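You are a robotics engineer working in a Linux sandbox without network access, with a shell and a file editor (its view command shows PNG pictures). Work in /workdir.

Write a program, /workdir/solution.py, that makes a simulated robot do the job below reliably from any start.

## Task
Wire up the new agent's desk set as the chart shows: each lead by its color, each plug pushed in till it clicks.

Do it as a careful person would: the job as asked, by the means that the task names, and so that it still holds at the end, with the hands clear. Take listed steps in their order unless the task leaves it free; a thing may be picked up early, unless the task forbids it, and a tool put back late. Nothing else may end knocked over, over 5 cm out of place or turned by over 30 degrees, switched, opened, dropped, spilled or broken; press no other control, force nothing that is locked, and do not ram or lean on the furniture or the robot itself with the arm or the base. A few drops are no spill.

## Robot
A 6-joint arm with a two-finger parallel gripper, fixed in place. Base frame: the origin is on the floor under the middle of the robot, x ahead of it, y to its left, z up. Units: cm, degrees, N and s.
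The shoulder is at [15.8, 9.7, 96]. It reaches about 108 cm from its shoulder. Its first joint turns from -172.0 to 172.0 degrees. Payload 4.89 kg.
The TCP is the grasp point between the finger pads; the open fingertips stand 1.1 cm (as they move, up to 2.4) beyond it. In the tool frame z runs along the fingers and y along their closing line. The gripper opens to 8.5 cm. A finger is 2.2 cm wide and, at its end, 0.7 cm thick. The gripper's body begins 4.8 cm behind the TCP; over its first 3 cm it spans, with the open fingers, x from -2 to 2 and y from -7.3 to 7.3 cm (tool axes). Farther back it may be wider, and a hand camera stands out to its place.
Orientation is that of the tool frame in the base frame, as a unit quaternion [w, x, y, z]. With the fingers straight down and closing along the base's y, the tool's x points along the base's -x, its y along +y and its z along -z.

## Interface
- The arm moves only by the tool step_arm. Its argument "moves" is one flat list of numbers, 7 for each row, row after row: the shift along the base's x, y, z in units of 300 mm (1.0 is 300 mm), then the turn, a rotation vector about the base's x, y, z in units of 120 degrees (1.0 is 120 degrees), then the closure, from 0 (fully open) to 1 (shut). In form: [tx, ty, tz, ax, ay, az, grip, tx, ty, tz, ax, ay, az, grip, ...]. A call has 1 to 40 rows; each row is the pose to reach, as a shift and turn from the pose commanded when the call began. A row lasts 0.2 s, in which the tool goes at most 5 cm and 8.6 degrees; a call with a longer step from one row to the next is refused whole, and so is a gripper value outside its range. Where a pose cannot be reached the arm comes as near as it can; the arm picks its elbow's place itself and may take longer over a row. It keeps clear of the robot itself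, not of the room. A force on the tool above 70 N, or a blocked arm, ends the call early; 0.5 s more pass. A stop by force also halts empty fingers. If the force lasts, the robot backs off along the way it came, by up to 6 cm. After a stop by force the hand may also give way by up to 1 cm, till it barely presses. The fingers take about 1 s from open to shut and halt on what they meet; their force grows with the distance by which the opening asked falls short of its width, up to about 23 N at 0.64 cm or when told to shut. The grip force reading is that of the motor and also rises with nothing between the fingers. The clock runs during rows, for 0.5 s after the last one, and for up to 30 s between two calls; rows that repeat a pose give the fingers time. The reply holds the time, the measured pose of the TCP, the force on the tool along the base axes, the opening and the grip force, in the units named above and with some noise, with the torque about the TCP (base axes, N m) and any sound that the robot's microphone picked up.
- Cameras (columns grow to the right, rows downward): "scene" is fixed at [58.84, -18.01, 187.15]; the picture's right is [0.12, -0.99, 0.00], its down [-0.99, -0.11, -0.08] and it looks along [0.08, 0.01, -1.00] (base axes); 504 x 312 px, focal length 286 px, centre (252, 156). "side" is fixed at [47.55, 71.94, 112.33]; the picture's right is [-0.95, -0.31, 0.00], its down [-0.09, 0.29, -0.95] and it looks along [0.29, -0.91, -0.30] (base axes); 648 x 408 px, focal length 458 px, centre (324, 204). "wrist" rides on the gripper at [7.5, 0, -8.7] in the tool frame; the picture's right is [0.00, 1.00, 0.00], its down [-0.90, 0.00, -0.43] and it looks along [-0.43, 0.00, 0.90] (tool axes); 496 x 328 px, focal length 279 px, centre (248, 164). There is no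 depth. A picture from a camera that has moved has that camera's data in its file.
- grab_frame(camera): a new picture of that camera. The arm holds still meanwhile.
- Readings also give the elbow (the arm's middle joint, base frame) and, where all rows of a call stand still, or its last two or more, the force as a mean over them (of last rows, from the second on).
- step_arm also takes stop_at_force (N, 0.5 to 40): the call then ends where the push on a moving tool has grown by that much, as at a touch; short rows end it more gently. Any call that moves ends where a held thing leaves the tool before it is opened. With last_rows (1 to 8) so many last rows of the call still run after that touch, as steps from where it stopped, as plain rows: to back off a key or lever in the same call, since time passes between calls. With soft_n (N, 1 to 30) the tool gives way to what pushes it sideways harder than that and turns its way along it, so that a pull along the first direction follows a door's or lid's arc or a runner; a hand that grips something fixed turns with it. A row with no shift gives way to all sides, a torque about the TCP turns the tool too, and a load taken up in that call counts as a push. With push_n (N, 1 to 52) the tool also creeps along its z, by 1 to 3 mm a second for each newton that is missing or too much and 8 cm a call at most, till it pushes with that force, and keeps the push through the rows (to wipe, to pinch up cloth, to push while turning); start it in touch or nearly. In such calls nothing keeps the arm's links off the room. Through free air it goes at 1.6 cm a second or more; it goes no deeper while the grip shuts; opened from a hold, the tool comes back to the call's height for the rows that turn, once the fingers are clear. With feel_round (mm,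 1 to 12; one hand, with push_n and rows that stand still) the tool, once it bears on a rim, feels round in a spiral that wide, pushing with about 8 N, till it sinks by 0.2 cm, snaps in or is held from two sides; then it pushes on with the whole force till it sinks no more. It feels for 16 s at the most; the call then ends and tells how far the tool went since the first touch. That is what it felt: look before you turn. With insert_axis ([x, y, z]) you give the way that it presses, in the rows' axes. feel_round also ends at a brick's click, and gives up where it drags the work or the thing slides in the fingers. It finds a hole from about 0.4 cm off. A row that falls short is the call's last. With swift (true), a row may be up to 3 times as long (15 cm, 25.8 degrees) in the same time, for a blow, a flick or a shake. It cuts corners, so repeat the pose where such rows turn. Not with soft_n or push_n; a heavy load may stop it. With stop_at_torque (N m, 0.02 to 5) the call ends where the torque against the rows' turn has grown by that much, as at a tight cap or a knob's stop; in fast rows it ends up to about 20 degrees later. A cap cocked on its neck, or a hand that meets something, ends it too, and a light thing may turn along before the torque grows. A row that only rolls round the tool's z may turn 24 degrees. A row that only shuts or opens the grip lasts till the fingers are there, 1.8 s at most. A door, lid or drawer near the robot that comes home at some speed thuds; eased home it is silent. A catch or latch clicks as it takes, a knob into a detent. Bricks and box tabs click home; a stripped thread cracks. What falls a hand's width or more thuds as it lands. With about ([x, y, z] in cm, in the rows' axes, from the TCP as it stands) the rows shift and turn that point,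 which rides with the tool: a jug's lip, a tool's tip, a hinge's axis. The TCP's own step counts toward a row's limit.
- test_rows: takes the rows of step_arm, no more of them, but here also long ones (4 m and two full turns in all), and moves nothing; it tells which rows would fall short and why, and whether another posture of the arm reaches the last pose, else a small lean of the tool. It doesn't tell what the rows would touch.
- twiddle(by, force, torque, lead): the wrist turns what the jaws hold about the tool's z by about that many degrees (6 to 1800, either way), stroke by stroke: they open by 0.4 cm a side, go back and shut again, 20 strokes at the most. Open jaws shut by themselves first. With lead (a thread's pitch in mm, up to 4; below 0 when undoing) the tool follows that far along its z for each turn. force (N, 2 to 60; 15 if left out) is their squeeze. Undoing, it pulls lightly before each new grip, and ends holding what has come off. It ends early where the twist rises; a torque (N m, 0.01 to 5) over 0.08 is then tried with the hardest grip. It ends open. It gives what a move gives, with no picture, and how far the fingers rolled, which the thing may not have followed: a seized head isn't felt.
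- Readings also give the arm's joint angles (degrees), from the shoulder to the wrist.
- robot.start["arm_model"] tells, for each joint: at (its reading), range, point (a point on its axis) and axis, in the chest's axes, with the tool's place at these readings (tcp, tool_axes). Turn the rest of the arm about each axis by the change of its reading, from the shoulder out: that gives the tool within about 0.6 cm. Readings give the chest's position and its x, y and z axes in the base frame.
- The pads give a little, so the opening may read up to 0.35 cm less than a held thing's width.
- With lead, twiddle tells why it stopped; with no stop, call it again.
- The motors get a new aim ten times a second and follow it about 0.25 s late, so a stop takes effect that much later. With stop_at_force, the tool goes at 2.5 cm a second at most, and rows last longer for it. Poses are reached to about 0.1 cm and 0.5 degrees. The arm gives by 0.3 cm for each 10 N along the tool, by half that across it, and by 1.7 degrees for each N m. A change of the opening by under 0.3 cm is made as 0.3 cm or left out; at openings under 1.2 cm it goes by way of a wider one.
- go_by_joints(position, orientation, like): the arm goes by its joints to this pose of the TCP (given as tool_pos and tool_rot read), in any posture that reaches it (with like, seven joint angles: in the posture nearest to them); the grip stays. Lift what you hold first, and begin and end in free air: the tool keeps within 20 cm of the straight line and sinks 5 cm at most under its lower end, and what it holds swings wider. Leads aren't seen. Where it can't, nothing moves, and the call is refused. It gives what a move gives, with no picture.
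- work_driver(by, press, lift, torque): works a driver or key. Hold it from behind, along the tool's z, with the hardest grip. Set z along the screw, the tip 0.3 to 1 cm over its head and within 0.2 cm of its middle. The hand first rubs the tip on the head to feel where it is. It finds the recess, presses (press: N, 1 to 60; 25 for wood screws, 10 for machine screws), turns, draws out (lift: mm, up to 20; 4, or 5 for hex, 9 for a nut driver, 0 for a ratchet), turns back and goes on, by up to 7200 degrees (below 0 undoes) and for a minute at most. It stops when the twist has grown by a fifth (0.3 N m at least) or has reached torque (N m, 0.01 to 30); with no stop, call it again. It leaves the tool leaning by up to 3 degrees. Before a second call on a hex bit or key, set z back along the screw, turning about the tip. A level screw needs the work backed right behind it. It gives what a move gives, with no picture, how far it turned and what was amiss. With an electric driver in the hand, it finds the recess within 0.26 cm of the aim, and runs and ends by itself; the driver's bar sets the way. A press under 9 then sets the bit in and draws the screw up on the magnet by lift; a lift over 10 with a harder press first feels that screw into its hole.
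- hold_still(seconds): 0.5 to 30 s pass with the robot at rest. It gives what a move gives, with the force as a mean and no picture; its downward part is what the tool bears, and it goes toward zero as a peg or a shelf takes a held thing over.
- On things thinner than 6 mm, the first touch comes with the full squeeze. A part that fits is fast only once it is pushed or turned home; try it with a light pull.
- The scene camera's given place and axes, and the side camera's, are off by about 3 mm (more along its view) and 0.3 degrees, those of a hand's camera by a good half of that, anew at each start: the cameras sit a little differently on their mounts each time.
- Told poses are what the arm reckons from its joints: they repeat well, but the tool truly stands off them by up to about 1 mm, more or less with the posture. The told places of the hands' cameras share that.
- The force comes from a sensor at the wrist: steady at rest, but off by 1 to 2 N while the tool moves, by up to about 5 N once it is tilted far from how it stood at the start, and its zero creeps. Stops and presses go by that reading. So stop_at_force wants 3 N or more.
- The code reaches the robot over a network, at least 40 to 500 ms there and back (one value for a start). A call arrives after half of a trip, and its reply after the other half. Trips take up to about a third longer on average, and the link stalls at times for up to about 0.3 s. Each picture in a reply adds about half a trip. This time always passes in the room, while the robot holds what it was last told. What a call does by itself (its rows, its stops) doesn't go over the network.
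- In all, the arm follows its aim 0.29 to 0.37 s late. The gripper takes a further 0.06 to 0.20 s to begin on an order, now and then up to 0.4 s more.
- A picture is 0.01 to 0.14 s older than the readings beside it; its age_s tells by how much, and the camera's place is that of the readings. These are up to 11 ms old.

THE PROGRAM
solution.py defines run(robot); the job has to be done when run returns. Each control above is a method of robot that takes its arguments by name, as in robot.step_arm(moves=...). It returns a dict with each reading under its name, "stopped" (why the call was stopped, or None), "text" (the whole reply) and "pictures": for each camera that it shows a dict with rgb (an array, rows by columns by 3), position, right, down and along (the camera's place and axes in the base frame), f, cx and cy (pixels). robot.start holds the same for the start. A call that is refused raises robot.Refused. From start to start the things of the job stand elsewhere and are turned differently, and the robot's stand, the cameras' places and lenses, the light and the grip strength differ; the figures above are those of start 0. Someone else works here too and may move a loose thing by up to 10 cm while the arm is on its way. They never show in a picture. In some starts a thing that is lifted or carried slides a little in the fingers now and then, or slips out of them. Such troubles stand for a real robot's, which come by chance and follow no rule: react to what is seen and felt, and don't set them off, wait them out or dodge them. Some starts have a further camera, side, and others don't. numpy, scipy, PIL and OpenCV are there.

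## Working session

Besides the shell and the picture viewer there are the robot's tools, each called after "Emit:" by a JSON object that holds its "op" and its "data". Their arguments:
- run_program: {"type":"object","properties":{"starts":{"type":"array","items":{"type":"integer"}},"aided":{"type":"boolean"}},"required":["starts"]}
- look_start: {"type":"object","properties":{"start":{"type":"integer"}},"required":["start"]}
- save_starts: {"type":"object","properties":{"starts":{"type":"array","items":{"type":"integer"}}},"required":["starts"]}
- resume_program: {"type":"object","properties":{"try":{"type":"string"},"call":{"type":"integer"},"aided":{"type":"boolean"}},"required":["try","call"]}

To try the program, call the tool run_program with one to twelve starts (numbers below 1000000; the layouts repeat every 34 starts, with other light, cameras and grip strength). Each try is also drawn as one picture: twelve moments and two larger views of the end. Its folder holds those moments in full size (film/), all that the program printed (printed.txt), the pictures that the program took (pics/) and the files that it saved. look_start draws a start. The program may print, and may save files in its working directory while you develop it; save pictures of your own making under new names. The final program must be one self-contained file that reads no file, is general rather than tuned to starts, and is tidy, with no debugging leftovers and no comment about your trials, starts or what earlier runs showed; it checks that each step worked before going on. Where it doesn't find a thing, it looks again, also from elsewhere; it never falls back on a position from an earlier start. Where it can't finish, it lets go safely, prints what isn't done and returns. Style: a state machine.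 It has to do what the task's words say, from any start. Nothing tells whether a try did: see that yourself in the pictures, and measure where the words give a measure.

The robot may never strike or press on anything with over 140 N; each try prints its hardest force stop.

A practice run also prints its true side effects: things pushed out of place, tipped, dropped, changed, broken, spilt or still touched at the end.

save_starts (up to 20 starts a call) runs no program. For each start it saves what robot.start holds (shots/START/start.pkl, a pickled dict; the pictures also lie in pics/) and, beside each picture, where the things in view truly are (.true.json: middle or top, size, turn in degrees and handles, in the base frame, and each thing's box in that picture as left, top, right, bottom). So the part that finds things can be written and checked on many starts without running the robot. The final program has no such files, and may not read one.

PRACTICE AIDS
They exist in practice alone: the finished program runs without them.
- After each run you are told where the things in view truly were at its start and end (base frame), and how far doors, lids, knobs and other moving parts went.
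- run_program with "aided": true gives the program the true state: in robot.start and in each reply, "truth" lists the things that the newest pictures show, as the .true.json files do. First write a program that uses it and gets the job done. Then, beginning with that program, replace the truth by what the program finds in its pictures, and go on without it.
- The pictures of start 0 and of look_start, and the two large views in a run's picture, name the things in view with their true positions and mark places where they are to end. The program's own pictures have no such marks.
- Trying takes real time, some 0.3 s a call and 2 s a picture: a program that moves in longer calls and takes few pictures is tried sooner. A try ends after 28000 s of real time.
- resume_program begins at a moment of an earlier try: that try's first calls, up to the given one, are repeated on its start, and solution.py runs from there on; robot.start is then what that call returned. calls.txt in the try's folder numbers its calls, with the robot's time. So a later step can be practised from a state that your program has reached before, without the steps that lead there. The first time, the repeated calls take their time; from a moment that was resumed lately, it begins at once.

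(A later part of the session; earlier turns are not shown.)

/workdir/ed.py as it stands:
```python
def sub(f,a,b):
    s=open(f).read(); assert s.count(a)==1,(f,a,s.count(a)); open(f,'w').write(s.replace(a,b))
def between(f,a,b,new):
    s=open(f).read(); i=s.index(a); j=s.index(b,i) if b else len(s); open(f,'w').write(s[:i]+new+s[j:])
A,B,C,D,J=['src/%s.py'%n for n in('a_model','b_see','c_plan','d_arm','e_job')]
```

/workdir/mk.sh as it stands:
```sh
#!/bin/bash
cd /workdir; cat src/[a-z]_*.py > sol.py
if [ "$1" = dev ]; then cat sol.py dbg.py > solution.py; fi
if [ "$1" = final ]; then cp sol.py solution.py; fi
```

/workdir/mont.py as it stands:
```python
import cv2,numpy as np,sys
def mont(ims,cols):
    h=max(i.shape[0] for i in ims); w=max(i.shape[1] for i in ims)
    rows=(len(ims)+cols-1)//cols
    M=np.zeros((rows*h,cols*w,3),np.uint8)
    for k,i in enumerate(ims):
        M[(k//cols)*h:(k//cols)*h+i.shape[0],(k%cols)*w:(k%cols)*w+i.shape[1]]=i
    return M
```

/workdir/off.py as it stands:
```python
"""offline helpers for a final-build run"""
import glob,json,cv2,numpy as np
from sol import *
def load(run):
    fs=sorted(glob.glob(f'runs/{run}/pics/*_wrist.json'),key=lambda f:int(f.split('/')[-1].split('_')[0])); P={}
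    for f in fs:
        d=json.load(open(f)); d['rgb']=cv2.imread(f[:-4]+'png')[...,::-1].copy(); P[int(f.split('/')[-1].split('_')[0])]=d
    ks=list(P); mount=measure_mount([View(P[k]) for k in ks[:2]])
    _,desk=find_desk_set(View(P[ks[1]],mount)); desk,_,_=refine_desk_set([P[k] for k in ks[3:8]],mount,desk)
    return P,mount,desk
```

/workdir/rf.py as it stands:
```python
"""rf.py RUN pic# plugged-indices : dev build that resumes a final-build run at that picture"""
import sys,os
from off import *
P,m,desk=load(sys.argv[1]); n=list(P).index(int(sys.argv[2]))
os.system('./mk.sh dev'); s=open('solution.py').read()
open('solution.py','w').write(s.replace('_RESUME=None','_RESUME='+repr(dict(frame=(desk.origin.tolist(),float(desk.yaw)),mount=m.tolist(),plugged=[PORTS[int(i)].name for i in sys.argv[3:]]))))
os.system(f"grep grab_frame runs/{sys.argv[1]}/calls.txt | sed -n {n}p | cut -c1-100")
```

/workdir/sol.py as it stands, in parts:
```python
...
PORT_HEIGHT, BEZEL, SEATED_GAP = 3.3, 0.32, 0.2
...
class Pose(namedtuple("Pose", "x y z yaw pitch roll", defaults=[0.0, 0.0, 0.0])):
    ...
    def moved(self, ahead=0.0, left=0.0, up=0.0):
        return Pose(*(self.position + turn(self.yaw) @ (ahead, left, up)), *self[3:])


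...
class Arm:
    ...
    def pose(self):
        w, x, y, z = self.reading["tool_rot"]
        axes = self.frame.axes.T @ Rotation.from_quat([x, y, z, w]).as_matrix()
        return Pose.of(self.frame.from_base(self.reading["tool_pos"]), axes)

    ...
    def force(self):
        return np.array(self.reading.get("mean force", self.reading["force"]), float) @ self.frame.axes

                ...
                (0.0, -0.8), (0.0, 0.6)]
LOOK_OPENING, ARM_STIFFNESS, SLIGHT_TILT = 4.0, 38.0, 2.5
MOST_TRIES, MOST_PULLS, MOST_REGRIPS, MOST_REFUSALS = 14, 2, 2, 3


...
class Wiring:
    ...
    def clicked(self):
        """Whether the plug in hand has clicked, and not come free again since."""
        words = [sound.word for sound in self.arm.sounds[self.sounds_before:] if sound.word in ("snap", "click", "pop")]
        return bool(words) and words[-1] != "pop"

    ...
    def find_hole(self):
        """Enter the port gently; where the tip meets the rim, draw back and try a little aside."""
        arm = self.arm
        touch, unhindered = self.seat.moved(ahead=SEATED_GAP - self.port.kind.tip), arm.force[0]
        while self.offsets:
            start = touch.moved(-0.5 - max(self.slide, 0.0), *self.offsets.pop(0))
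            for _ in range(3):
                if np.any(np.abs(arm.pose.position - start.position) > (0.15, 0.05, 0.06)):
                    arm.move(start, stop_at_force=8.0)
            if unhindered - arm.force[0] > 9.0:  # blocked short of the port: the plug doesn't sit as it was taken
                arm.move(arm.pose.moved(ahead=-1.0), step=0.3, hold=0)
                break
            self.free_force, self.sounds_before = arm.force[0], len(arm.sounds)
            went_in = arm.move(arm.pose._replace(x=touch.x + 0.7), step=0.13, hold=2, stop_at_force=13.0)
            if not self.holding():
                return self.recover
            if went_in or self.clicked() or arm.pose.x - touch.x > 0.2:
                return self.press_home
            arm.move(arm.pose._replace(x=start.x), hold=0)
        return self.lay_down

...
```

```bash
cd /workdir && awk '/^426 #26 choose/,/^640 #40 survey/' runs/049_start214134/printed.txt | cut -c1-190 | head -90; cat pv.py
```

```text
426 #26 choose [0.6s] pur(-11.7 -29.0 -31 f0.81) -> light USB then inspect
      TILT -22.1 lift 0.74 (-12.18 -28.87) ['pur(-11.7 -29.2 -28 f0.81)', 'pur(-11.7 -29.6 -8 f0.81)'] None
      TILT -19.9 lift 0.61 (-12.09 -28.92) ['pur(-11.7 -29.2 -28 f0.81)', 'pur(-11.4 -28.9 -45 f0.79)'] None
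439 #29 inspect [0.1s] pur(-12.1 -28.9 -28 f0.81) -> light USB grip (-12.84 -28.53 2.76 -27.86 18.00) cord=False open 2.9 cost 0.0
      fingers 1.5 at z 0.16 -> z 0.16 w 1.72 F (0.22 0.09 1.00)
      fingers 0.0 at z 0.16 -> z 0.16 w 1.67 F (0.25 0.07 0.97)
449 #29 grasp [0.0s] tipz 0.16 w 1.67 
      rear y=-28.3 0.20 0.04 fit 0.94
458 #30 carry [0.2s] seat (-2.91 -28.31 4.64 0.00 37.91) w 1.72
      call (-4.43 -28.37 4.61) F (0.90 -0.10 -0.20) w 1.67 8.0  
      call (-4.33 -28.32 4.65) F (0.70 -0.10 -0.10) w 1.67 8.0  
      call (-3.63 -28.28 4.72) F (-0.20 -0.50 -0.20) w 1.67 13.0 stopped in row 12: the force on the tool changed by as much as was ask 
      call (-4.35 -28.27 4.69) F (1.50 -0.20 -0.20) w 1.67 None  
      call (-4.49 -28.34 4.45) F (1.40 -0.40 -0.10) w 1.67 8.0  
      call (-4.00 -28.38 4.60) F (-1.00 0.60 3.20) w 1.67 13.0 stopped in row 9: the force on the tool changed by as much as was aske 
      call (-4.38 -28.29 4.38) F (1.30 -0.50 0.10) w 1.67 None  
      call (-4.39 -28.31 4.89) F (1.10 -0.30 -0.30) w 1.67 8.0  
      call (-4.06 -28.36 4.90) F (-0.10 -0.10 -0.40) w 1.67 13.0 stopped in row 8: the force on the tool changed by as much as was aske 
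      call (-4.38 -28.39 4.91) F (1.20 -0.20 -0.20) w 1.67 None  
      call (-4.40 -28.10 4.62) F (1.10 -0.30 0.00) w 1.67 8.0  
      call (-4.06 -28.09 4.63) F (0.20 -0.30 -0.30) w 1.67 13.0 stopped in row 8: the force on the tool changed by as much as was aske 
      call (-4.35 -28.11 4.61) F (1.30 -0.10 -0.20) w 1.67 None  
      call (-4.41 -28.48 4.61) F (1.10 -0.10 -0.20) w 1.67 8.0  
      call (-4.06 -28.49 4.67) F (0.80 -0.40 -0.70) w 1.67 13.0 stopped in row 8: the force on the tool changed by as much as was aske 
      call (-4.37 -28.45 4.65) F (1.70 -0.30 -0.40) w 1.67 None  
      call (-4.40 -28.37 4.25) F (1.20 -0.30 0.40) w 1.67 8.0  
      call (-4.35 -28.25 4.26) F (1.30 -0.50 -0.30) w 1.67 8.0  
      call (-4.46 -28.28 4.23) F (1.30 -0.50 0.10) w 1.67 8.0  
      call (-4.05 -28.37 4.29) F (-0.60 -0.00 -0.10) w 1.67 13.0 stopped in row 9: the force on the tool changed by as much as was aske 
      call (-4.41 -28.31 4.17) F (1.20 -0.40 0.30) w 1.67 None  
      call (-4.40 -28.33 5.08) F (0.80 -0.30 -0.70) w 1.67 8.0  
      call (-4.04 -28.34 5.08) F (-0.10 0.10 -0.60) w 1.67 13.0 stopped in row 8: the force on the tool changed by as much as was aske 
      call (-4.41 -28.32 5.09) F (1.70 -0.50 -0.20) w 1.67 None  
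      call (-4.37 -28.29 4.04) F (1.30 -0.10 0.00) w 1.67 8.0  
      call (-4.05 -28.35 4.04) F (0.00 -0.10 -0.10) w 1.67 13.0 stopped in row 8: the force on the tool changed by as much as was aske 
      call (-4.39 -28.31 4.05) F (1.50 -0.20 0.10) w 1.67 None  
      call (-4.39 -28.30 3.84) F (1.20 -0.20 0.30) w 1.67 8.0  
      call (-4.03 -28.37 3.87) F (-0.20 -0.00 0.10) w 1.67 13.0 stopped in row 8: the force on the tool changed by as much as was aske 
      call (-4.41 -28.30 3.86) F (1.30 -0.50 0.10) w 1.67 None  
      call (-4.42 -28.30 5.22) F (1.10 -0.10 -0.10) w 1.67 8.0  
      call (-4.06 -28.31 5.22) F (-0.20 0.10 -0.60) w 1.67 13.0 stopped in row 8: the force on the tool changed by as much as was aske 
      call (-4.40 -28.35 5.19) F (1.40 -0.30 -0.20) w 1.67 None  
509 #30 find_hole [0.1s] 
522 #30 lay_down [0.5s] 
531 #33 survey [1.8s] red(-8.1 28.7 -14 f0.89) red(-9.5 22.8 -13 f0.87) yel(-10.6 9.7 27 f0.87) yel(-5.5 5.6 29 f0.86) gre(-10.3 40.4 -29 f0.81) gre(-7.3 45.7 -27 f0.76) blu(-22.2 0.8 9 f0.8
531 #33 choose [0.6s] pur(-7.4 -29.3 -7 f0.77) -> light USB then inspect
      TILT -21.8 lift 0.83 (-8.02 -29.22) ['pur(-7.4 -29.3 -7 f0.80)', 'pur(-7.3 -29.8 12 f0.76)'] None
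      TILT -23.3 lift 0.67 (-7.90 -29.23) ['pur(-7.4 -29.3 -7 f0.80)', 'pur(-7.2 -28.9 -29 f0.80)'] None
544 #36 inspect [0.1s] pur(-8.0 -29.2 -7 f0.80) -> light USB grip (-8.86 -29.11 2.76 -7.42 18.00) cord=False open 2.9 cost 0.0
      fingers 1.5 at z 0.13 -> z 0.13 w 1.72 F (0.63 0.04 0.63)
      fingers 0.0 at z 0.13 -> z 0.13 w 1.72 F (0.62 0.03 0.64)
554 #36 grasp [0.0s] tipz 0.13 w 1.72 
      rear y=-28.3 0.24 0.04 fit 0.94
562 #37 carry [0.2s] seat (-2.83 -28.31 4.36 0.00 39.68) w 1.72
      call (-4.38 -28.32 4.33) F (1.00 -0.20 -0.30) w 1.72 8.0  
      call (-3.75 -28.28 4.41) F (0.10 -0.60 -0.30) w 1.72 13.0 stopped in row 10: the force on the tool changed by as much as was ask 
      call (-4.35 -28.26 4.36) F (1.00 -0.30 0.00) w 1.72 None  
      call (-4.34 -28.38 4.18) F (1.20 -0.20 0.00) w 1.72 8.0  
      call (-4.38 -28.28 4.11) F (1.40 -0.20 -0.10) w 1.72 8.0  
      call (-4.19 -28.26 4.13) F (0.20 0.00 -0.50) w 1.72 13.0 stopped in row 7: the force on the tool changed by as much as was aske 
      call (-4.28 -28.32 4.11) F (1.50 -0.20 -0.20) w 1.72 None  
      call (-4.42 -28.25 4.58) F (1.40 -0.10 -0.50) w 1.72 8.0  
      call (-4.36 -28.30 4.61) F (1.00 -0.20 -0.40) w 1.72 8.0  
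      call (-3.72 -28.28 4.52) F (0.50 -0.10 -0.40) w 1.72 13.0 stopped in row 11: the force on the tool changed by as much as was ask 
      call (-4.39 -28.33 4.64) F (1.60 0.10 -0.30) w 1.72 None  
      call (-4.40 -28.10 4.30) F (1.30 -0.30 0.00) w 1.72 8.0  
      call (-4.29 -28.04 4.41) F (1.10 -0.50 -0.30) w 1.72 8.0  
      call (-4.43 -28.18 4.31) F (1.50 -0.20 -0.20) w 1.72 8.0  
      call (-3.55 -28.29 4.42) F (4.40 -2.10 -0.50) w 1.67 13.0 stopped in row 11: the force on the tool changed by as much as was ask 
      call (-4.48 -28.13 4.38) F (1.60 -0.40 0.10) w 1.67 None  
      call (-4.41 -28.57 4.30) F (1.20 0.00 -0.30) w 1.67 8.0  
      call (-4.31 -28.52 4.40) F (1.00 -0.30 -0.20) w 1.67 8.0  
      call (-4.19 -28.45 4.44) F (0.30 -0.20 -0.10) w 1.67 13.0 stopped in row 6: the force on the tool changed by as much as was aske 
      call (-4.28 -28.48 4.44) F (1.40 -0.10 -0.20) w 1.67 None  
      call (-4.42 -28.24 3.91) F (1.30 -0.40 0.20) w 1.67 8.0  
      call (-4.36 -28.32 4.03) F (1.40 -0.10 0.00) w 1.67 8.0  
      call (-4.35 -28.30 3.93) F (1.10 0.00 0.10) w 1.67 8.0  
      call (-4.21 -28.32 3.91) F (0.10 -0.10 -0.30) w 1.67 13.0 stopped in row 6: the force on the tool changed by as much as was aske 
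      call (-4.30 -28.31 3.92) F (1.20 -0.30 -0.30) w 1.67 None  
      call (-4.37 -28.29 4.79) F (1.40 -0.60 -0.60) w 1.67 8.0  
      call (-4.20 -28.29 4.83) F (-0.10 -0.10 -0.80) w 1.67 13.0 stopped in row 7: the force on the tool changed by as much as was aske 
      call (-4.30 -28.36 4.82) F (1.20 -0.30 -0.50) w 1.67 None  
      call (-4.40 -28.28 3.80) F (1.30 -0.20 -0.10) w 1.67 8.0  
      call (-4.18 -28.21 3.75) F (0.30 -0.10 -0.30) w 1.67 13.0 stopped in row 7: the force on the tool changed by as much as was aske 
      call (-4.33 -28.20 3.73) F (1.40 -0.10 -0.10) w 1.67 None  
      call (-4.38 -28.33 3.53) F (1.60 0.00 0.00) w 1.67 8.0  
      call (-4.18 -28.31 3.53) F (0.40 0.00 0.10) w 1.67 13.0 stopped in row 7: the force on the tool changed by as much as was aske 
      call (-4.28 -28.38 3.60) F (1.10 -0.30 -0.30) w 1.67 None  
      call (-4.45 -28.23 4.95) F (1.40 -0.10 -0.20) w 1.67 8.0  
      call (-4.31 -28.31 4.97) F (1.10 0.00 -0.60) w 1.67 8.0  
import sys,pickle,cv2,numpy as np
from mont import mont
L=pickle.load(open(f'runs/{sys.argv[1]}/log.pkl','rb')); ims=[]
for k in map(int,sys.argv[2:]):
    l=L[k-1]; im=l['pic']['rgb'][::-1,::-1,::-1].copy(); im=(255*(im/255)**.8).astype(np.uint8)
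    cv2.putText(im,'#%d %s t%.0f'%(k,l['tag'],l['t']),(3,320),0,.5,(255,255,255),1); ims.append(im)
cv2.imwrite('v/a.png',mont(ims,3 if len(ims)>4 else 2))
```

```bash
cd /workdir && awk '/^996 #69 choose/,/^1058 #73 release/' runs/049_start214134/printed.txt | cut -c1-190 | head -60
```

```text
996 #69 choose [0.9s] pur(-8.4 -30.1 -14 f0.77) -> light USB then inspect
      TILT -22.4 lift 0.83 (-8.91 -30.04) ['pur(-8.3 -30.2 -14 f0.80)', 'pur(-8.2 -30.7 7 f0.77)'] None
      TILT -22.3 lift 0.73 (-8.84 -30.06) ['pur(-8.3 -30.2 -14 f0.80)', 'pur(-8.1 -29.8 -34 f0.79)'] None
1011 #72 inspect [0.1s] pur(-8.8 -30.1 -14 f0.80) -> light USB grip (-9.67 -29.86 2.76 -13.74 18.00) cord=False open 2.9 cost 0.0
      fingers 1.5 at z 0.06 -> z 0.05 w 1.67 F (0.38 -0.02 0.80)
      fingers 0.0 at z 0.05 -> z 0.05 w 1.67 F (0.42 -0.04 0.74)
1022 #72 grasp [0.0s] tipz 0.05 w 1.67 
      rear y=-28.3 0.20 0.04 fit 0.94
1030 #73 carry [0.4s] seat (-2.88 -28.33 4.36 0.00 40.23) w 1.67
      call (-4.39 -28.28 4.39) F (0.60 0.00 0.00) w 1.67 8.0  
      call (-3.80 -28.27 4.44) F (1.30 0.00 0.60) w 1.67 13.0 stopped in row 9: the force on the tool changed by as much as was aske 
      call (-4.39 -28.36 4.37) F (0.90 -0.50 0.10) w 1.67 None  
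      call (-4.43 -28.28 4.15) F (1.50 -0.50 -0.10) w 1.67 8.0  
      call (-4.06 -28.33 4.31) F (-0.20 0.40 1.40) w 1.67 13.0 stopped in row 8: the force on the tool changed by as much as was aske 
      call (-4.34 -28.32 4.19) F (1.50 -0.40 0.20) w 1.67 None  
      call (-4.31 -28.33 4.52) F (1.30 -0.30 0.00) w 1.67 8.0  
      call (-3.65 -28.29 4.44) F (-0.20 -0.50 -0.80) w 1.67 13.0 stopped in row 11: the force on the tool changed by as much as was ask 
      call (-4.37 -28.29 4.58) F (1.10 -0.30 -0.20) w 1.67 None  
      call (-4.36 -28.15 4.35) F (1.00 -0.50 0.00) w 1.67 8.0  
      call (-3.45 -28.25 4.37) F (5.90 -2.30 0.20) w 1.67 13.0 stopped in row 12: the force on the tool changed by as much as was ask 
1049 #73 find_hole [0.1s] 
      call (-3.45 -28.25 4.36) F (6.27 -2.28 0.32) w 1.67 None  
      call (-3.23 -28.29 4.42) F (-14.93 2.76 1.44) w 1.67 19.0  snap
      call (-3.23 -28.29 4.41) F (-8.30 0.90 0.40) w 1.67 None  
1054 #73 press_home [0.0s] 
1058 #73 release [0.0s] 
```

```bash
cd /workdir && python pv.py 049_start214134 27 28 29 30 34 37
```

```text
(no output)
```

View /workdir/v/a.png

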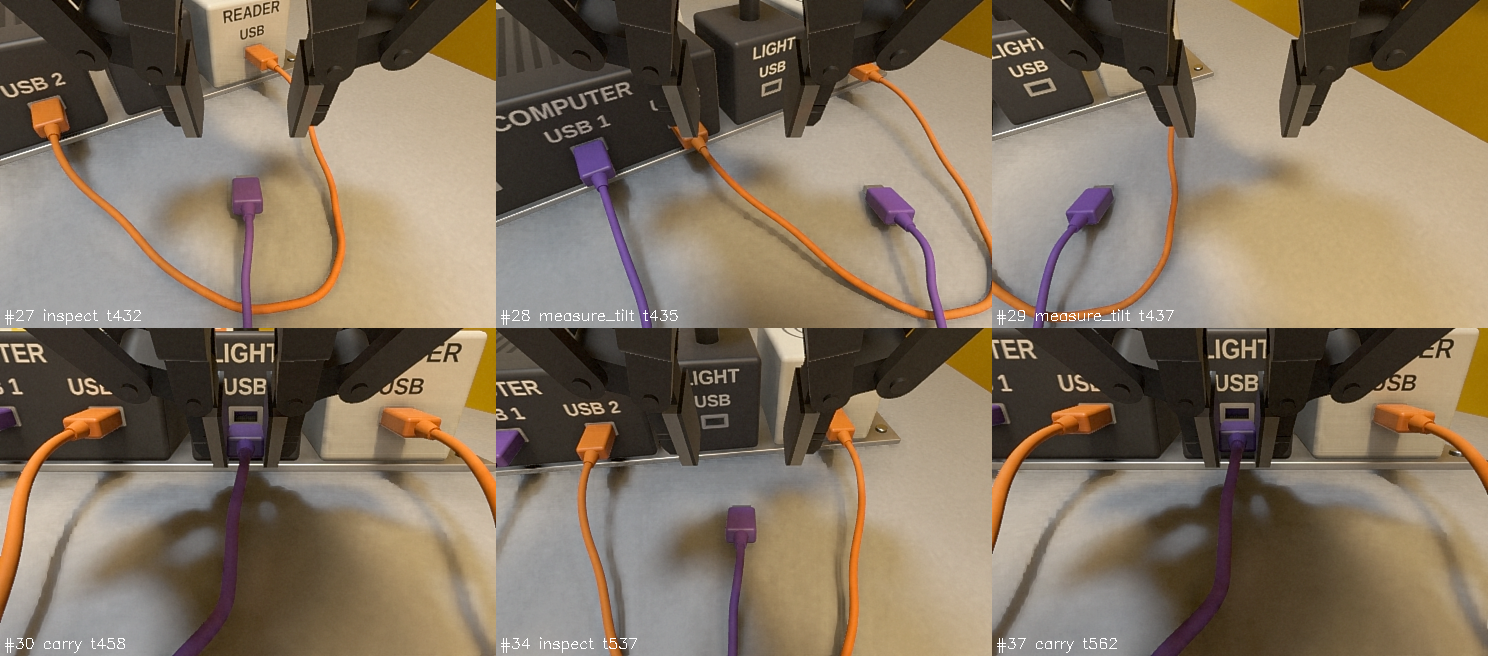

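```bash
cd /workdir && cat > /tmp/e.py <<'EOF'
from ed import *
sub(J,'''        touch, unhindered = self.seat.moved(ahead=SEATED_GAP - self.port.kind.tip), arm.force[0]
        while self.offsets:
            start = touch.moved(-0.5 - max(self.slide, 0.0), *self.offsets.pop(0))
''','''        touch, unhindered = self.seat.moved(ahead=SEATED_GAP - self.port.kind.tip), arm.force[0]
        depths = {}
        while self.offsets:
            offset = self.offsets.pop(0)
            start = touch.moved(-0.5 - max(self.slide, 0.0), *offset)
''')
sub(J,'''            if went_in or self.clicked() or arm.pose.x - touch.x > 0.2:
                return self.press_home
''','''            depths[offset] = depth = arm.pose.x - touch.x
            if went_in or self.clicked() or depth > min(0.2, min(depths.values()) + DEEPER):
                return self.press_home
            deepest = max(depths, key=depths.get)
            if depths[deepest] > depth + DEEPER:  # this was the rim, so that was the hole
                self.offsets.insert(0, deepest)
''')
sub(J,'''LOOK_OPENING, ARM_STIFFNESS, SLIGHT_TILT = 4.0, 38.0, 2.5
''','''LOOK_OPENING, ARM_STIFFNESS, SLIGHT_TILT = 4.0, 38.0, 2.5
DEEPER = 0.3  # by so much a tip goes farther in the hole than on its rim
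''')
EOF
python /tmp/e.py && python rf.py 042_start214134 192 8 9 11; grep -n "SEATED_GAP\|^RJ45\|^USB\|^AUDIO\|Kind(" src/*.py | head; grep -n grab_frame runs/049_start214134/calls.txt | sed -n '1,3p'; cat runs/049_start214134/calls.txt | awk '$2>=425 && $2<=460' | cut -c1-80
```

```text
161 249.4 s grab_frame
src/a_model.py:16:AUDIO = Kind(1.1, 1.1, 1.5, (0.5, 0.5))
src/a_model.py:17:NETWORK = Kind(1.5, 1.3, 1.4, (1.3, 0.95))
src/a_model.py:18:USB = Kind(1.7, 1.0, 1.0, (1.3, 0.55))
src/a_model.py:28:PORT_HEIGHT, BEZEL, SEATED_GAP = 3.3, 0.32, 0.2
src/b_see.py:146:    return np.array([-BODY / 2 - SEATED_GAP, port.y, PORT_HEIGHT])
src/e_job.py:435:        touch, unhindered = self.seat.moved(ahead=SEATED_GAP - self.port.kind.tip), arm.force[0]
2:2 2.9 s grab_frame
4:4 8.8 s grab_frame
7:7 12.8 s grab_frame
293 426.0 s step_arm
294 426.2 s grab_frame
295 427.5 s test_rows
296 431.9 s step_arm
297 432.1 s grab_frame
298 432.7 s test_rows
299 434.6 s step_arm
300 434.7 s grab_frame
301 435.1 s test_rows
302 437.4 s step_arm
303 437.5 s grab_frame
304 439.2 s step_arm
305 439.4 s test_rows
306 439.6 s test_rows
307 440.8 s step_arm
308 442.7 s step_arm
309 445.1 s step_arm
310 447.1 s step_arm
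311 449.1 s step_arm
312 458.2 s step_arm
313 458.4 s grab_frame
314 459.9 s step_arm
```

Emit:
{"op": "resume_program", "data": {"try": "049_start214134", "call": 293}}

```text
start 214134: the program ran to its end; ended at 1323 s after 551 calls; force stops 0; side effects: none; picture: runs/050_start214134/film.png
truly, at the start (base frame, cm): red lead middle [62.1, 2.9, 74.3]; red plug middle [73.7, 3.1, 74.5], turned -104.0 degrees; red plug middle [72.3, -2.7, 74.5], turned -104.0 degrees; green lead middle [63.2, 22.9, 74.3]; green plug middle [74.4, 20.0, 74.5], turned -119.0 degrees; green plug middle [71.5, 14.8, 74.5], turned -119.0 degrees; blue lead middle [54.9, -29.0, 74.3]; blue plug middle [65.1, -23.6, 74.7], turned -77.0 degrees; blue plug middle [66.5, -29.4, 74.6], turned -77.0 degrees; yellow lead middle [65.6, -23.9, 74.3]; yellow plug middle [72.9, -14.9, 74.6], turned -54.0 degrees; yellow plug middle [76.4, -19.7, 74.6], turned -54.0 degrees; purple lead middle [55.4, -58.6, 74.3]; purple plug middle [63.3, -50.5, 74.5], turned -60.0 degrees; purple plug middle [66.3, -55.7, 74.5], turned -60.0 degrees; orange lead middle [60.4, -36.9, 74.3]
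truly, at the end (base frame, cm): red lead middle [69.4, 13.5, 75.8]; red plug middle [80.3, 16.5, 77.3], turned -90.0 degrees; red plug middle [80.4, 8.7, 77.3], turned -90.0 degrees; green lead middle [69.3, -0.6, 75.8]; green plug middle [80.4, 3.3, 77.3], turned -90.0 degrees; green plug middle [80.3, -4.5, 77.3], turned -90.0 degrees; blue lead middle [69.8, -17.6, 75.7]; blue plug middle [80.3, -10.5, 77.3], turned -90.0 degrees; blue plug middle [80.3, -25.5, 77.2], turned -90.0 degrees; yellow lead middle [70.2, -25.5, 75.7]; yellow plug middle [80.3, -16.5, 77.3], turned -90.0 degrees; yellow plug middle [80.3, -34.0, 77.3], turned -90.0 degrees; purple lead middle [69.8, -47.1, 75.7]; purple plug middle [80.1, -40.0, 77.3], turned -90.0 degrees; purple plug middle [80.1, -53.8, 77.4], turned -90.0 degrees; orange lead middle [69.8, -54.1, 75.7]
                                                                                                                                                                                                                                                                                                                                                                                                                                                                                                                                                                                                                                                                                                                                                                                                                                                                                                                                                                                                                                                                                                                                                                                                                                                                                                                                                                                                                                                                                                                                                                                           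                                                                                                                                                                                                                                                                                                                                                                                                                                                                                                                                                                                                                                                                                                                                                                                                                                                                  
SUMMARY t=1323 plugged 12 {'make_room': 2, 'inspect': 19, 'grasp': 19, 'draw_out': 10, 'carry': 9, 'find_hole': 9, 'lay_down': 10} []
```

```bash
cd /workdir && sed -n 1,36p runs/050_start214134/printed.txt | cut -c1-170; grep -E "lay_down|choose|FAILED" runs/050_start214134/printed.txt | cut -c1-110
```

```text
437 #3 survey [2.5s] red(-8.2 28.7 -14 f0.89) red(-9.6 22.8 -14 f0.87) yel(-10.6 9.7 27 f0.87) yel(-5.5 5.5 29 f0.86) gre(-10.4 40.4 -31 f0.81) gre(-7.4 45.7 -27 f0.72) b
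437 #3 choose [0.9s] pur(-11.6 -29.0 -31 f0.81) -> light USB then inspect
      TILT -21.3 lift 0.77 (-12.21 -28.84) ['pur(-11.7 -29.1 -28 f0.81)', 'pur(-11.7 -29.6 -10 f0.81)'] None
      TILT -20.5 lift 0.61 (-12.11 -28.90) ['pur(-11.7 -29.1 -28 f0.81)', 'pur(-11.4 -28.9 -46 f0.79)'] None
449 #6 inspect [0.1s] pur(-12.1 -28.9 -28 f0.81) -> light USB grip (-12.85 -28.50 2.76 -28.07 18.00) cord=False open 2.9 cost 0.0
      fingers 1.5 at z 0.12 -> z 0.13 w 1.67 F (0.59 0.13 1.04)
      fingers 0.0 at z 0.13 -> z 0.13 w 1.67 F (0.57 0.15 1.09)
458 #6 grasp [0.0s] tipz 0.13 w 1.67 
      rear y=-28.3 0.27 0.04 fit 0.95
468 #7 carry [0.2s] seat (-2.84 -28.33 4.62 0.00 38.60) w 1.67
      call (-4.48 -28.36 4.65) F (1.00 -0.40 -0.20) w 1.67 8.0  
      call (-3.67 -28.26 4.65) F (2.10 1.00 -0.90) w 1.67 13.0 stopped in row 10: the force on the tool changed by as much as was ask 
      call (-4.46 -28.33 4.59) F (1.50 -0.30 -0.30) w 1.67 None  
      call (-4.47 -28.33 4.51) F (1.60 -0.20 -0.30) w 1.67 8.0  
      call (-4.33 -28.35 4.41) F (1.00 -0.10 -0.40) w 1.67 8.0  
      call (-3.95 -28.37 4.45) F (-0.30 -0.00 0.90) w 1.67 13.0 stopped in row 8: the force on the tool changed by as much as was aske 
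      call (-4.40 -28.31 4.40) F (1.10 -0.20 -0.30) w 1.67 None  
      call (-4.36 -28.33 4.78) F (1.40 -0.30 -0.30) w 1.67 8.0  
      call (-3.57 -28.31 4.75) F (0.30 -0.30 -0.30) w 1.67 13.0 stopped in row 11: the force on the tool changed by as much as was ask 
483 #7 find_hole [0.0s] 
      call (-3.59 -28.27 4.73) F (0.05 0.43 -2.14) w 1.67 None  
      call (-3.11 -28.30 4.75) F (-1.00 0.70 -1.70) w 1.67 17.64999532271733 stopped in row 10: the force on the tool changed by as much as was ask snap
      call (-3.11 -28.30 4.75) F (-0.27 0.34 -1.03) w 1.67 None  
      call (-3.10 -28.32 4.77) F (-17.81 5.62 1.78) w 1.67 None  
      call (-3.11 -28.31 4.76) F (-6.90 2.40 -0.50) w 1.67 None  
491 #7 press_home [0.0s] 
495 #7 release [0.0s] 
502 #9 survey [1.0s] red(-8.1 28.7 -14 f0.88) red(-9.5 22.9 -14 f0.87) yel(-5.5 5.6 29 f0.88) yel(-10.6 9.7 27 f0.87) gre(-10.3 40.4 -29 f0.81) gre(-7.4 45.7 -28 f0.74) b
502 #9 choose [0.5s] gre(-10.3 40.4 -29 f0.81) -> phone AMP then make_room
      call (-20.92 28.58 2.38) F (0.30 0.00 1.50) w 0.0 4.0 stopped in row 8: the force on the tool changed by as much as was aske 
521 #9 make_room [0.0s] red(-8.1 28.7 -14 f0.88) red(-9.5 22.9 -14 f0.87) end (-38.06 29.72) survey
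527 #11 survey [1.0s] red(-20.8 30.3 -6 f0.92) red(-22.1 24.7 -6 f0.88) yel(-5.5 5.6 30 f0.87) yel(-10.6 9.7 27 f0.86) gre(-10.3 40.4 -30 f0.81) gre(-7.4 45.7 -28 f0.73) 
527 #11 choose [0.4s] gre(-10.3 40.4 -30 f0.81) -> phone AMP then inspect
      TILT -0.8 lift 0.00 (-10.32 40.40) ['gre(-10.3 40.4 -29 f0.92)', 'gre(-10.3 40.4 -29 f0.88)'] None
536 #13 inspect [0.1s] gre(-10.3 40.4 -29 f0.92) -> phone AMP grip (-11.06 40.81 2.76 -29.15 18.00) cord=False open 2.3 cost 0.0
      fingers 0.9 at z 0.16 -> z 0.16 w 1.12 F (0.26 0.33 0.76)
437 #3 choose [0.9s] pur(-11.6 -29.0 -31 f0.81) -> light USB then inspect
502 #9 choose [0.5s] gre(-10.3 40.4 -29 f0.81) -> phone AMP then make_room
527 #11 choose [0.4s] gre(-10.3 40.4 -30 f0.81) -> phone AMP then inspect
578 #16 choose [0.3s] gre(-7.4 43.4 54 f0.79) -> headset amp PHONE then inspect
628 #21 choose [0.3s] red(-20.8 30.3 -6 f0.92) -> recorder AUDIO then inspect
678 #26 choose [0.3s] red(-21.7 24.8 -77 f0.88) -> headset amp REC then inspect
724 #30 choose [0.2s] blu(-22.2 0.8 10 f0.87) -> phone NET then inspect
758 #32 lay_down [0.4s] 
761 #33 choose [0.2s] yel(-5.7 5.5 27 f0.86) -> computer LAN then inspect
795 #35 lay_down [0.4s] 
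797 #36 choose [0.2s] yel(-7.0 1.3 6 f0.89) -> computer LAN then inspect
839 #40 choose [0.2s] yel(-10.9 8.9 45 f0.87) -> phone PC then inspect
874 #42 lay_down [0.5s] 
876 #43 choose [0.2s] yel(-12.7 8.6 45 f0.87) -> phone PC then inspect
911 #45 lay_down [0.4s] 
913 #46 choose [0.2s] yel(-14.6 8.3 43 f0.87) -> phone PC then inspect
948 #48 lay_down [0.4s] 
950 #49 choose [0.1s] yel(-16.6 7.6 47 f0.86) -> phone PC then inspect
985 #51 lay_down [0.4s] 
987 #52 choose [0.1s] yel(-17.8 6.8 43 f0.88) -> phone PC then inspect
1024 #55 lay_down [0.4s] 
1026 #56 choose [0.1s] yel(-19.8 6.6 45 f0.91) -> phone PC then inspect
1064 #59 lay_down [0.5s] 
1066 #60 choose [0.1s] blu(-20.9 9.0 14 f0.84) -> phone NET then inspect
1100 #62 lay_down [0.5s] 
1102 #63 choose [0.2s] yel(-21.2 5.9 48 f0.91) -> phone PC then inspect
1150 #68 choose [0.1s] blu(-21.1 13.7 21 f0.83) -> phone NET then make_room
1167 #69 choose [0.1s] blu(-22.4 13.2 21 f0.83) -> phone NET then inspect
1212 #73 choose [0.1s] blu(-18.2 -0.5 -11 f0.75) -> outlet DATA then inspect
1246 #75 lay_down [0.5s] 
1248 #76 choose [0.1s] blu(-22.5 1.4 -67 f0.89) -> outlet DATA then inspect
SUMMARY t=1323 plugged 12 {'make_room': 2, 'inspect': 19, 'grasp': 19, 'draw_out': 10, 'carry': 9, 'find_hole'
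```

```bash
cd /workdir && awk '/^839 #40 choose/,/^1150 #68 choose/' runs/050_start214134/printed.txt | cut -c1-170 | grep -v TILT | head -70; python pv.py 050_start214134 40 41 43 44 49 55; sed -n 120,222p src/c_plan.py
```

```text
839 #40 choose [0.2s] yel(-10.9 8.9 45 f0.87) -> phone PC then inspect
847 #42 inspect [0.1s] yel(-11.0 8.9 46 f0.88) -> phone PC grip (-13.86 5.95 2.60 45.62 6.00) cord=True open 1.6 cost 4.4
      call (-13.83 5.97 2.47) F (0.00 -0.20 1.40) w 1.61 4.0 stopped in row 7: the force on the tool changed by as much as was aske 
      fingers 0.0 at z 0.05 -> z 0.05 w 0.29 F (0.08 -0.46 0.75)
856 #42 grasp [0.0s] tipz 0.05 w 0.29 
859 #42 draw_out [0.0s] 
874 #42 lay_down [0.5s] 
876 #43 survey [0.4s] yel(-12.7 8.6 45 f0.87) blu(-20.9 8.9 9 f0.83) blu(-19.6 -4.2 -14 f0.73)
876 #43 choose [0.2s] yel(-12.7 8.6 45 f0.87) -> phone PC then inspect
884 #45 inspect [0.1s] yel(-12.7 8.6 45 f0.88) -> phone PC grip (-15.60 5.68 2.60 44.96 6.00) cord=True open 1.6 cost 4.4
      call (-15.65 5.68 2.48) F (-0.10 -0.00 1.20) w 1.61 4.0 stopped in row 7: the force on the tool changed by as much as was aske 
      fingers 0.0 at z 0.06 -> z 0.05 w 0.29 F (-0.39 -0.27 0.78)
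893 #45 grasp [0.0s] tipz 0.05 w 0.29 
896 #45 draw_out [0.0s] 
911 #45 lay_down [0.4s] 
913 #46 survey [0.4s] yel(-14.6 8.3 43 f0.87) blu(-20.9 8.9 9 f0.83) blu(-19.7 -4.4 -13 f0.82)
913 #46 choose [0.2s] yel(-14.6 8.3 43 f0.87) -> phone PC then inspect
921 #48 inspect [0.1s] yel(-14.6 8.4 44 f0.90) -> phone PC grip (-17.60 5.48 2.60 44.38 6.00) cord=True open 1.6 cost 4.4
      call (-17.56 5.49 2.47) F (-0.30 -0.20 0.80) w 1.61 4.0 stopped in row 7: the force on the tool changed by as much as was aske 
      fingers 0.0 at z 0.06 -> z 0.06 w 0.29 F (-0.06 -0.27 0.57)
930 #48 grasp [0.0s] tipz 0.06 w 0.29 
933 #48 draw_out [0.0s] 
948 #48 lay_down [0.4s] 
950 #49 survey [0.4s] yel(-16.6 7.6 47 f0.86) blu(-19.8 -4.4 -13 f0.83) blu(-20.9 8.8 10 f0.82)
950 #49 choose [0.1s] yel(-16.6 7.6 47 f0.86) -> phone PC then inspect
958 #51 inspect [0.0s] yel(-16.5 7.7 48 f0.93) -> phone PC grip (-19.32 4.62 2.60 48.05 6.00) cord=True open 1.6 cost 4.4
      call (-19.31 4.58 2.47) F (-0.30 -0.40 1.40) w 1.56 4.0 stopped in row 7: the force on the tool changed by as much as was aske 
      fingers 0.0 at z 0.07 -> z 0.08 w 0.29 F (-0.40 -0.25 0.66)
967 #51 grasp [0.0s] tipz 0.08 w 0.29 
970 #51 draw_out [0.0s] 
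985 #51 lay_down [0.4s] 
987 #52 survey [0.4s] yel(-17.8 6.8 43 f0.88) blu(-19.7 -4.4 -13 f0.87) blu(-20.9 8.9 9 f0.83)
987 #52 choose [0.1s] yel(-17.8 6.8 43 f0.88) -> phone PC then inspect
998 #55 inspect [0.0s] yel(-17.7 6.9 43 f0.91) -> phone PC grip (-20.77 4.10 2.60 43.19 6.00) cord=True open 1.6 cost 4.4
      call (-20.80 4.07 2.48) F (-0.10 -0.00 1.10) w 1.61 4.0 stopped in row 7: the force on the tool changed by as much as was aske 
      fingers 0.0 at z 0.05 -> z 0.06 w 0.29 F (-0.04 -0.20 0.68)
1007 #55 grasp [0.0s] tipz 0.06 w 0.29 
1010 #55 draw_out [0.0s] 
1024 #55 lay_down [0.4s] 
1026 #56 survey [0.4s] yel(-19.8 6.6 45 f0.91) blu(-19.7 -4.4 -14 f0.86) blu(-20.8 8.9 13 f0.83)
1026 #56 choose [0.1s] yel(-19.8 6.6 45 f0.91) -> phone PC then inspect
1037 #59 inspect [0.0s] yel(-19.9 6.6 44 f0.90) -> phone PC grip (-22.92 3.73 2.60 43.52 6.00) cord=True open 1.6 cost 4.4
      call (-22.93 3.76 2.49) F (-0.30 -0.30 1.40) w 1.61 4.0 stopped in row 8: the force on the tool changed by as much as was aske 
      fingers 0.0 at z 0.04 -> z 0.05 w 0.24 F (-0.31 -0.27 0.69)
1046 #59 grasp [0.0s] tipz 0.05 w 0.24 
1049 #59 draw_out [0.0s] 
1064 #59 lay_down [0.5s] 
1066 #60 survey [0.4s] yel(-21.2 6.0 48 f0.91) blu(-19.8 -4.4 -14 f0.86) blu(-20.9 9.0 14 f0.84)
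1066 #60 choose [0.1s] blu(-20.9 9.0 14 f0.84) -> phone NET then inspect
1074 #62 inspect [0.0s] blu(-20.8 9.0 12 f0.90) -> phone NET grip (-24.88 8.09 2.60 12.19 6.00) cord=True open 1.6 cost 4.4
      call (-24.83 8.07 2.48) F (-0.20 0.10 1.10) w 1.61 4.0 stopped in row 7: the force on the tool changed by as much as was aske 
      fingers 0.0 at z 0.05 -> z 0.05 w 0.29 F (-0.31 -0.10 0.77)
1082 #62 grasp [0.0s] tipz 0.05 w 0.29 
1084 #62 draw_out [0.0s] 
1100 #62 lay_down [0.5s] 
1102 #63 survey [0.4s] yel(-21.2 5.9 48 f0.91) blu(-19.8 -4.4 -27 f0.88) blu(-21.1 13.7 18 f0.83)
1102 #63 choose [0.2s] yel(-21.2 5.9 48 f0.91) -> phone PC then inspect
1113 #66 inspect [0.1s] yel(-21.2 6.0 49 f0.93) -> phone PC grip (-21.79 5.39 2.76 48.83 18.00) cord=False open 2.7 cost 0.0
      fingers 1.3 at z 0.13 -> z 0.14 w 1.47 F (0.15 -0.45 0.52)
      fingers 0.0 at z 0.14 -> z 0.14 w 1.47 F (0.16 -0.43 0.45)
1123 #66 grasp [0.0s] tipz 0.14 w 1.47 
      rear y=9.0 0.16 0.00 fit 0.93
1135 #67 carry [0.2s] seat (-2.47 9.04 5.26 0.00 22.93) w 1.52
      call (-4.36 9.06 5.25) F (0.00 -0.10 0.20) w 1.52 8.0  
      call (-3.02 9.04 5.25) F (-4.21 -0.13 0.41) w 1.47 13.0  
1140 #67 find_hole [0.0s] 
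      call (-2.42 9.01 5.25) F (-11.14 0.30 2.44) w 1.47 14.790000192304653  snap
      call (-2.42 9.01 5.25) F (-7.00 0.10 1.70) w 1.47 None  
1144 #67 press_home [0.0s] 
1148 #67 release [0.0s] 


def expected_cord(first, second):
    """Points along a cord that joins two plugs."""
    ends = [plug.along(-BODY / 2 - RELIEF) for plug in (first, second)]
    t = np.linspace(0.0, 1.0, 40)[:, None]
    for pull in np.arange(2.0, 26.0):
        near, far = (plug.along(-BODY / 2 - RELIEF - pull) for plug in (first, second))
        curve = (1 - t) ** 3 * ends[0] + 3 * t * (1 - t) ** 2 * near + 3 * t ** 2 * (1 - t) * far + t ** 3 * ends[1]
        if np.linalg.norm(np.diff(curve, axis=0), axis=1).sum() > CORD_LENGTH - 2 * RELIEF:
            break
    return curve


def plug_in(port, colour):
    return Plug(colour, port.kind, *seated_middle(port)[:2], 0.0)


def loop_between(ports):
    """The outline of the ground over which the cord between two ports hangs."""
    loop = expected_cord(*(plug_in(port, None) for port in ports))
    return np.vstack([(0.0, ports[0].y), loop, (0.0, ports[1].y)]).astype(np.float32)


def in_loop(place, loop):
    return cv2.pointPolygonTest(loop, (float(place[0]), float(place[1])), True) > -3.0


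def lies_in_loop(plugs, loop):
    """Whether a part of a loose lead lies in a loop."""
    return any(in_loop(place, loop) for place in [plug.place for plug in plugs] + list(expected_cord(*plugs)))


def trouble_of_pull(plugs, ports):
    """The cost of drawing a lead back: by how far it has to go, and how far from its ports it then lies."""
    x, y = np.mean([plug.place for plug in plugs], axis=0)
    return 5.0 + 0.1 * x + 0.1 * abs(y - np.mean([port.y for port in ports]))


def next_move(ends, ports):
    """The sighting and port to begin with, so that the lead's two ends never cross, which would twist the cord."""
    if len(ends) == 1:
        return ends[0], min(ports, key=lambda port: abs(port.y - ends[0].plug.y))
    first, second = (end.plug for end in ends)
    way = heading(first.yaw) + heading(second.yaw) + (0.3, 0.0, 0.0)
    left, right = ends if way[0] * (first.y - second.y) > way[1] * (first.x - second.x) else ends[::-1]
    if ports[0].y - right.plug.y > left.plug.y - ports[1].y:
        return left, ports[0]
    return right, ports[1]


def leg_points(plug, table):
    """Points 0.5 cm apart along the first 14 cm of a plug's cord, straight on where it isn't seen."""
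    frames = [Frame((*plug.along(-BODY / 2 - RELIEF), 0.0), plug.yaw)] + table.cord(plug, 14.0)
    unseen = [frames[-1].to_base((-0.5 * k, 0.0, 0.0)) for k in range(1, 30 - len(frames))]
    return np.array([frame.origin for frame in frames] + unseen)


def hook_path(ends):
    """Frames from within a loose lead's loop to behind it; none if the fingers would catch another cord there."""
    legs = [leg_points(*end) for end in ends]
    middle, gaps = np.mean(legs, axis=0), np.linalg.norm(legs[0] - legs[1], axis=1)
    ahead = middle[0] - middle[-1]
    yaw = float(np.clip(np.degrees(np.arctan2(ahead[1], ahead[0])), -45.0, 45.0))
    frames = [Frame(point, yaw) for point in middle]
    frames += [Frame((x, middle[-1][1], 0.0)) for x in np.arange(HOOK_END, middle[-1][0] - 1.0, 1.5)[::-1]]

    def taken(images, frame):
        return max(table.share_within(image, frame, (-1.6, 1.6), (-1.2, 1.2), height)
                   for (_, table), image in zip(ends, images) for height in (0.3, 1.5))

    foreign, clutter = [table.foreign(plug.colour) for plug, table in ends], [table.clutter for _, table in ends]
    first = max([number + 1 for number, frame in enumerate(frames) if taken(foreign, frame) > 0.02], default=0)
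    entries = [(20.0 * taken(clutter, frames[number]) + max(3.6 - gaps[number], 0.0) + 0.02 * abs(number - 20), number)
               for number in range(first, 27)]
    cost, entry = min(entries, default=(np.inf, 0))
    return frames[entry:len(middle):3] + frames[len(middle):] if cost < 1.5 else []


def lack_of_cord(spot, behind, port):
    """By how much a cord from a port is too short to lay its other plug on a spot, held so far behind its middle."""
    held = max(behind, BODY / 2 + RELIEF)
    way = np.linalg.norm(spot.to_base((-held, 0.0, 0.0)) - (-BODY - RELIEF, port.y, 0.0))
    return max(way + held + U_TURN - CORD_LENGTH, 0.0)


def clear_spot(near, colour, table, port, others, plugged, loops, tether):
    """A frame on the table where a plug can be laid down and taken again by its body; tether adds a spot's cost."""
    taken, spots = table.foreign(colour), []
    for x in np.arange(-6.0, -21.5, -1.0):
        for y in np.arange(-16.0, 16.1, 1.0) + near.y:
            spot = Frame((x, y, 0.0))
            pose = hand_over(spot, LOW_GRIP, PITCHES[0])
            if plugs_in_the_way(others, spot, 0.0, 3.0) or not way_down_is_clear(pose, 3.0, plugged):
                continue
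            unseen = 1.0 - table.share_within(table.shown, spot, (-3.0, 3.0), (-2.6, 2.6), 0.3)
            cost = 60.0 * table.share_within(taken, spot, (-3.0, 3.0), (-2.6, 2.6), 0.3) + 5.0 * unseen
            cost += 1.2 * any(in_loop((x, y), loop) for loop in loops) + tether(spot)
            cost += 0.3 * max(abs(y - port.y) - max(abs(near.y - port.y), 8.0), 0.0)
            spots.append((cost + 0.08 * np.hypot(x - near.x, y - near.y) + 0.04 * np.hypot(x + 7.0, y - port.y), x, y))
    return Frame((*min(spots)[1:], 0.0)) if spots else Frame((-12.0, near.y, 0.0))
```

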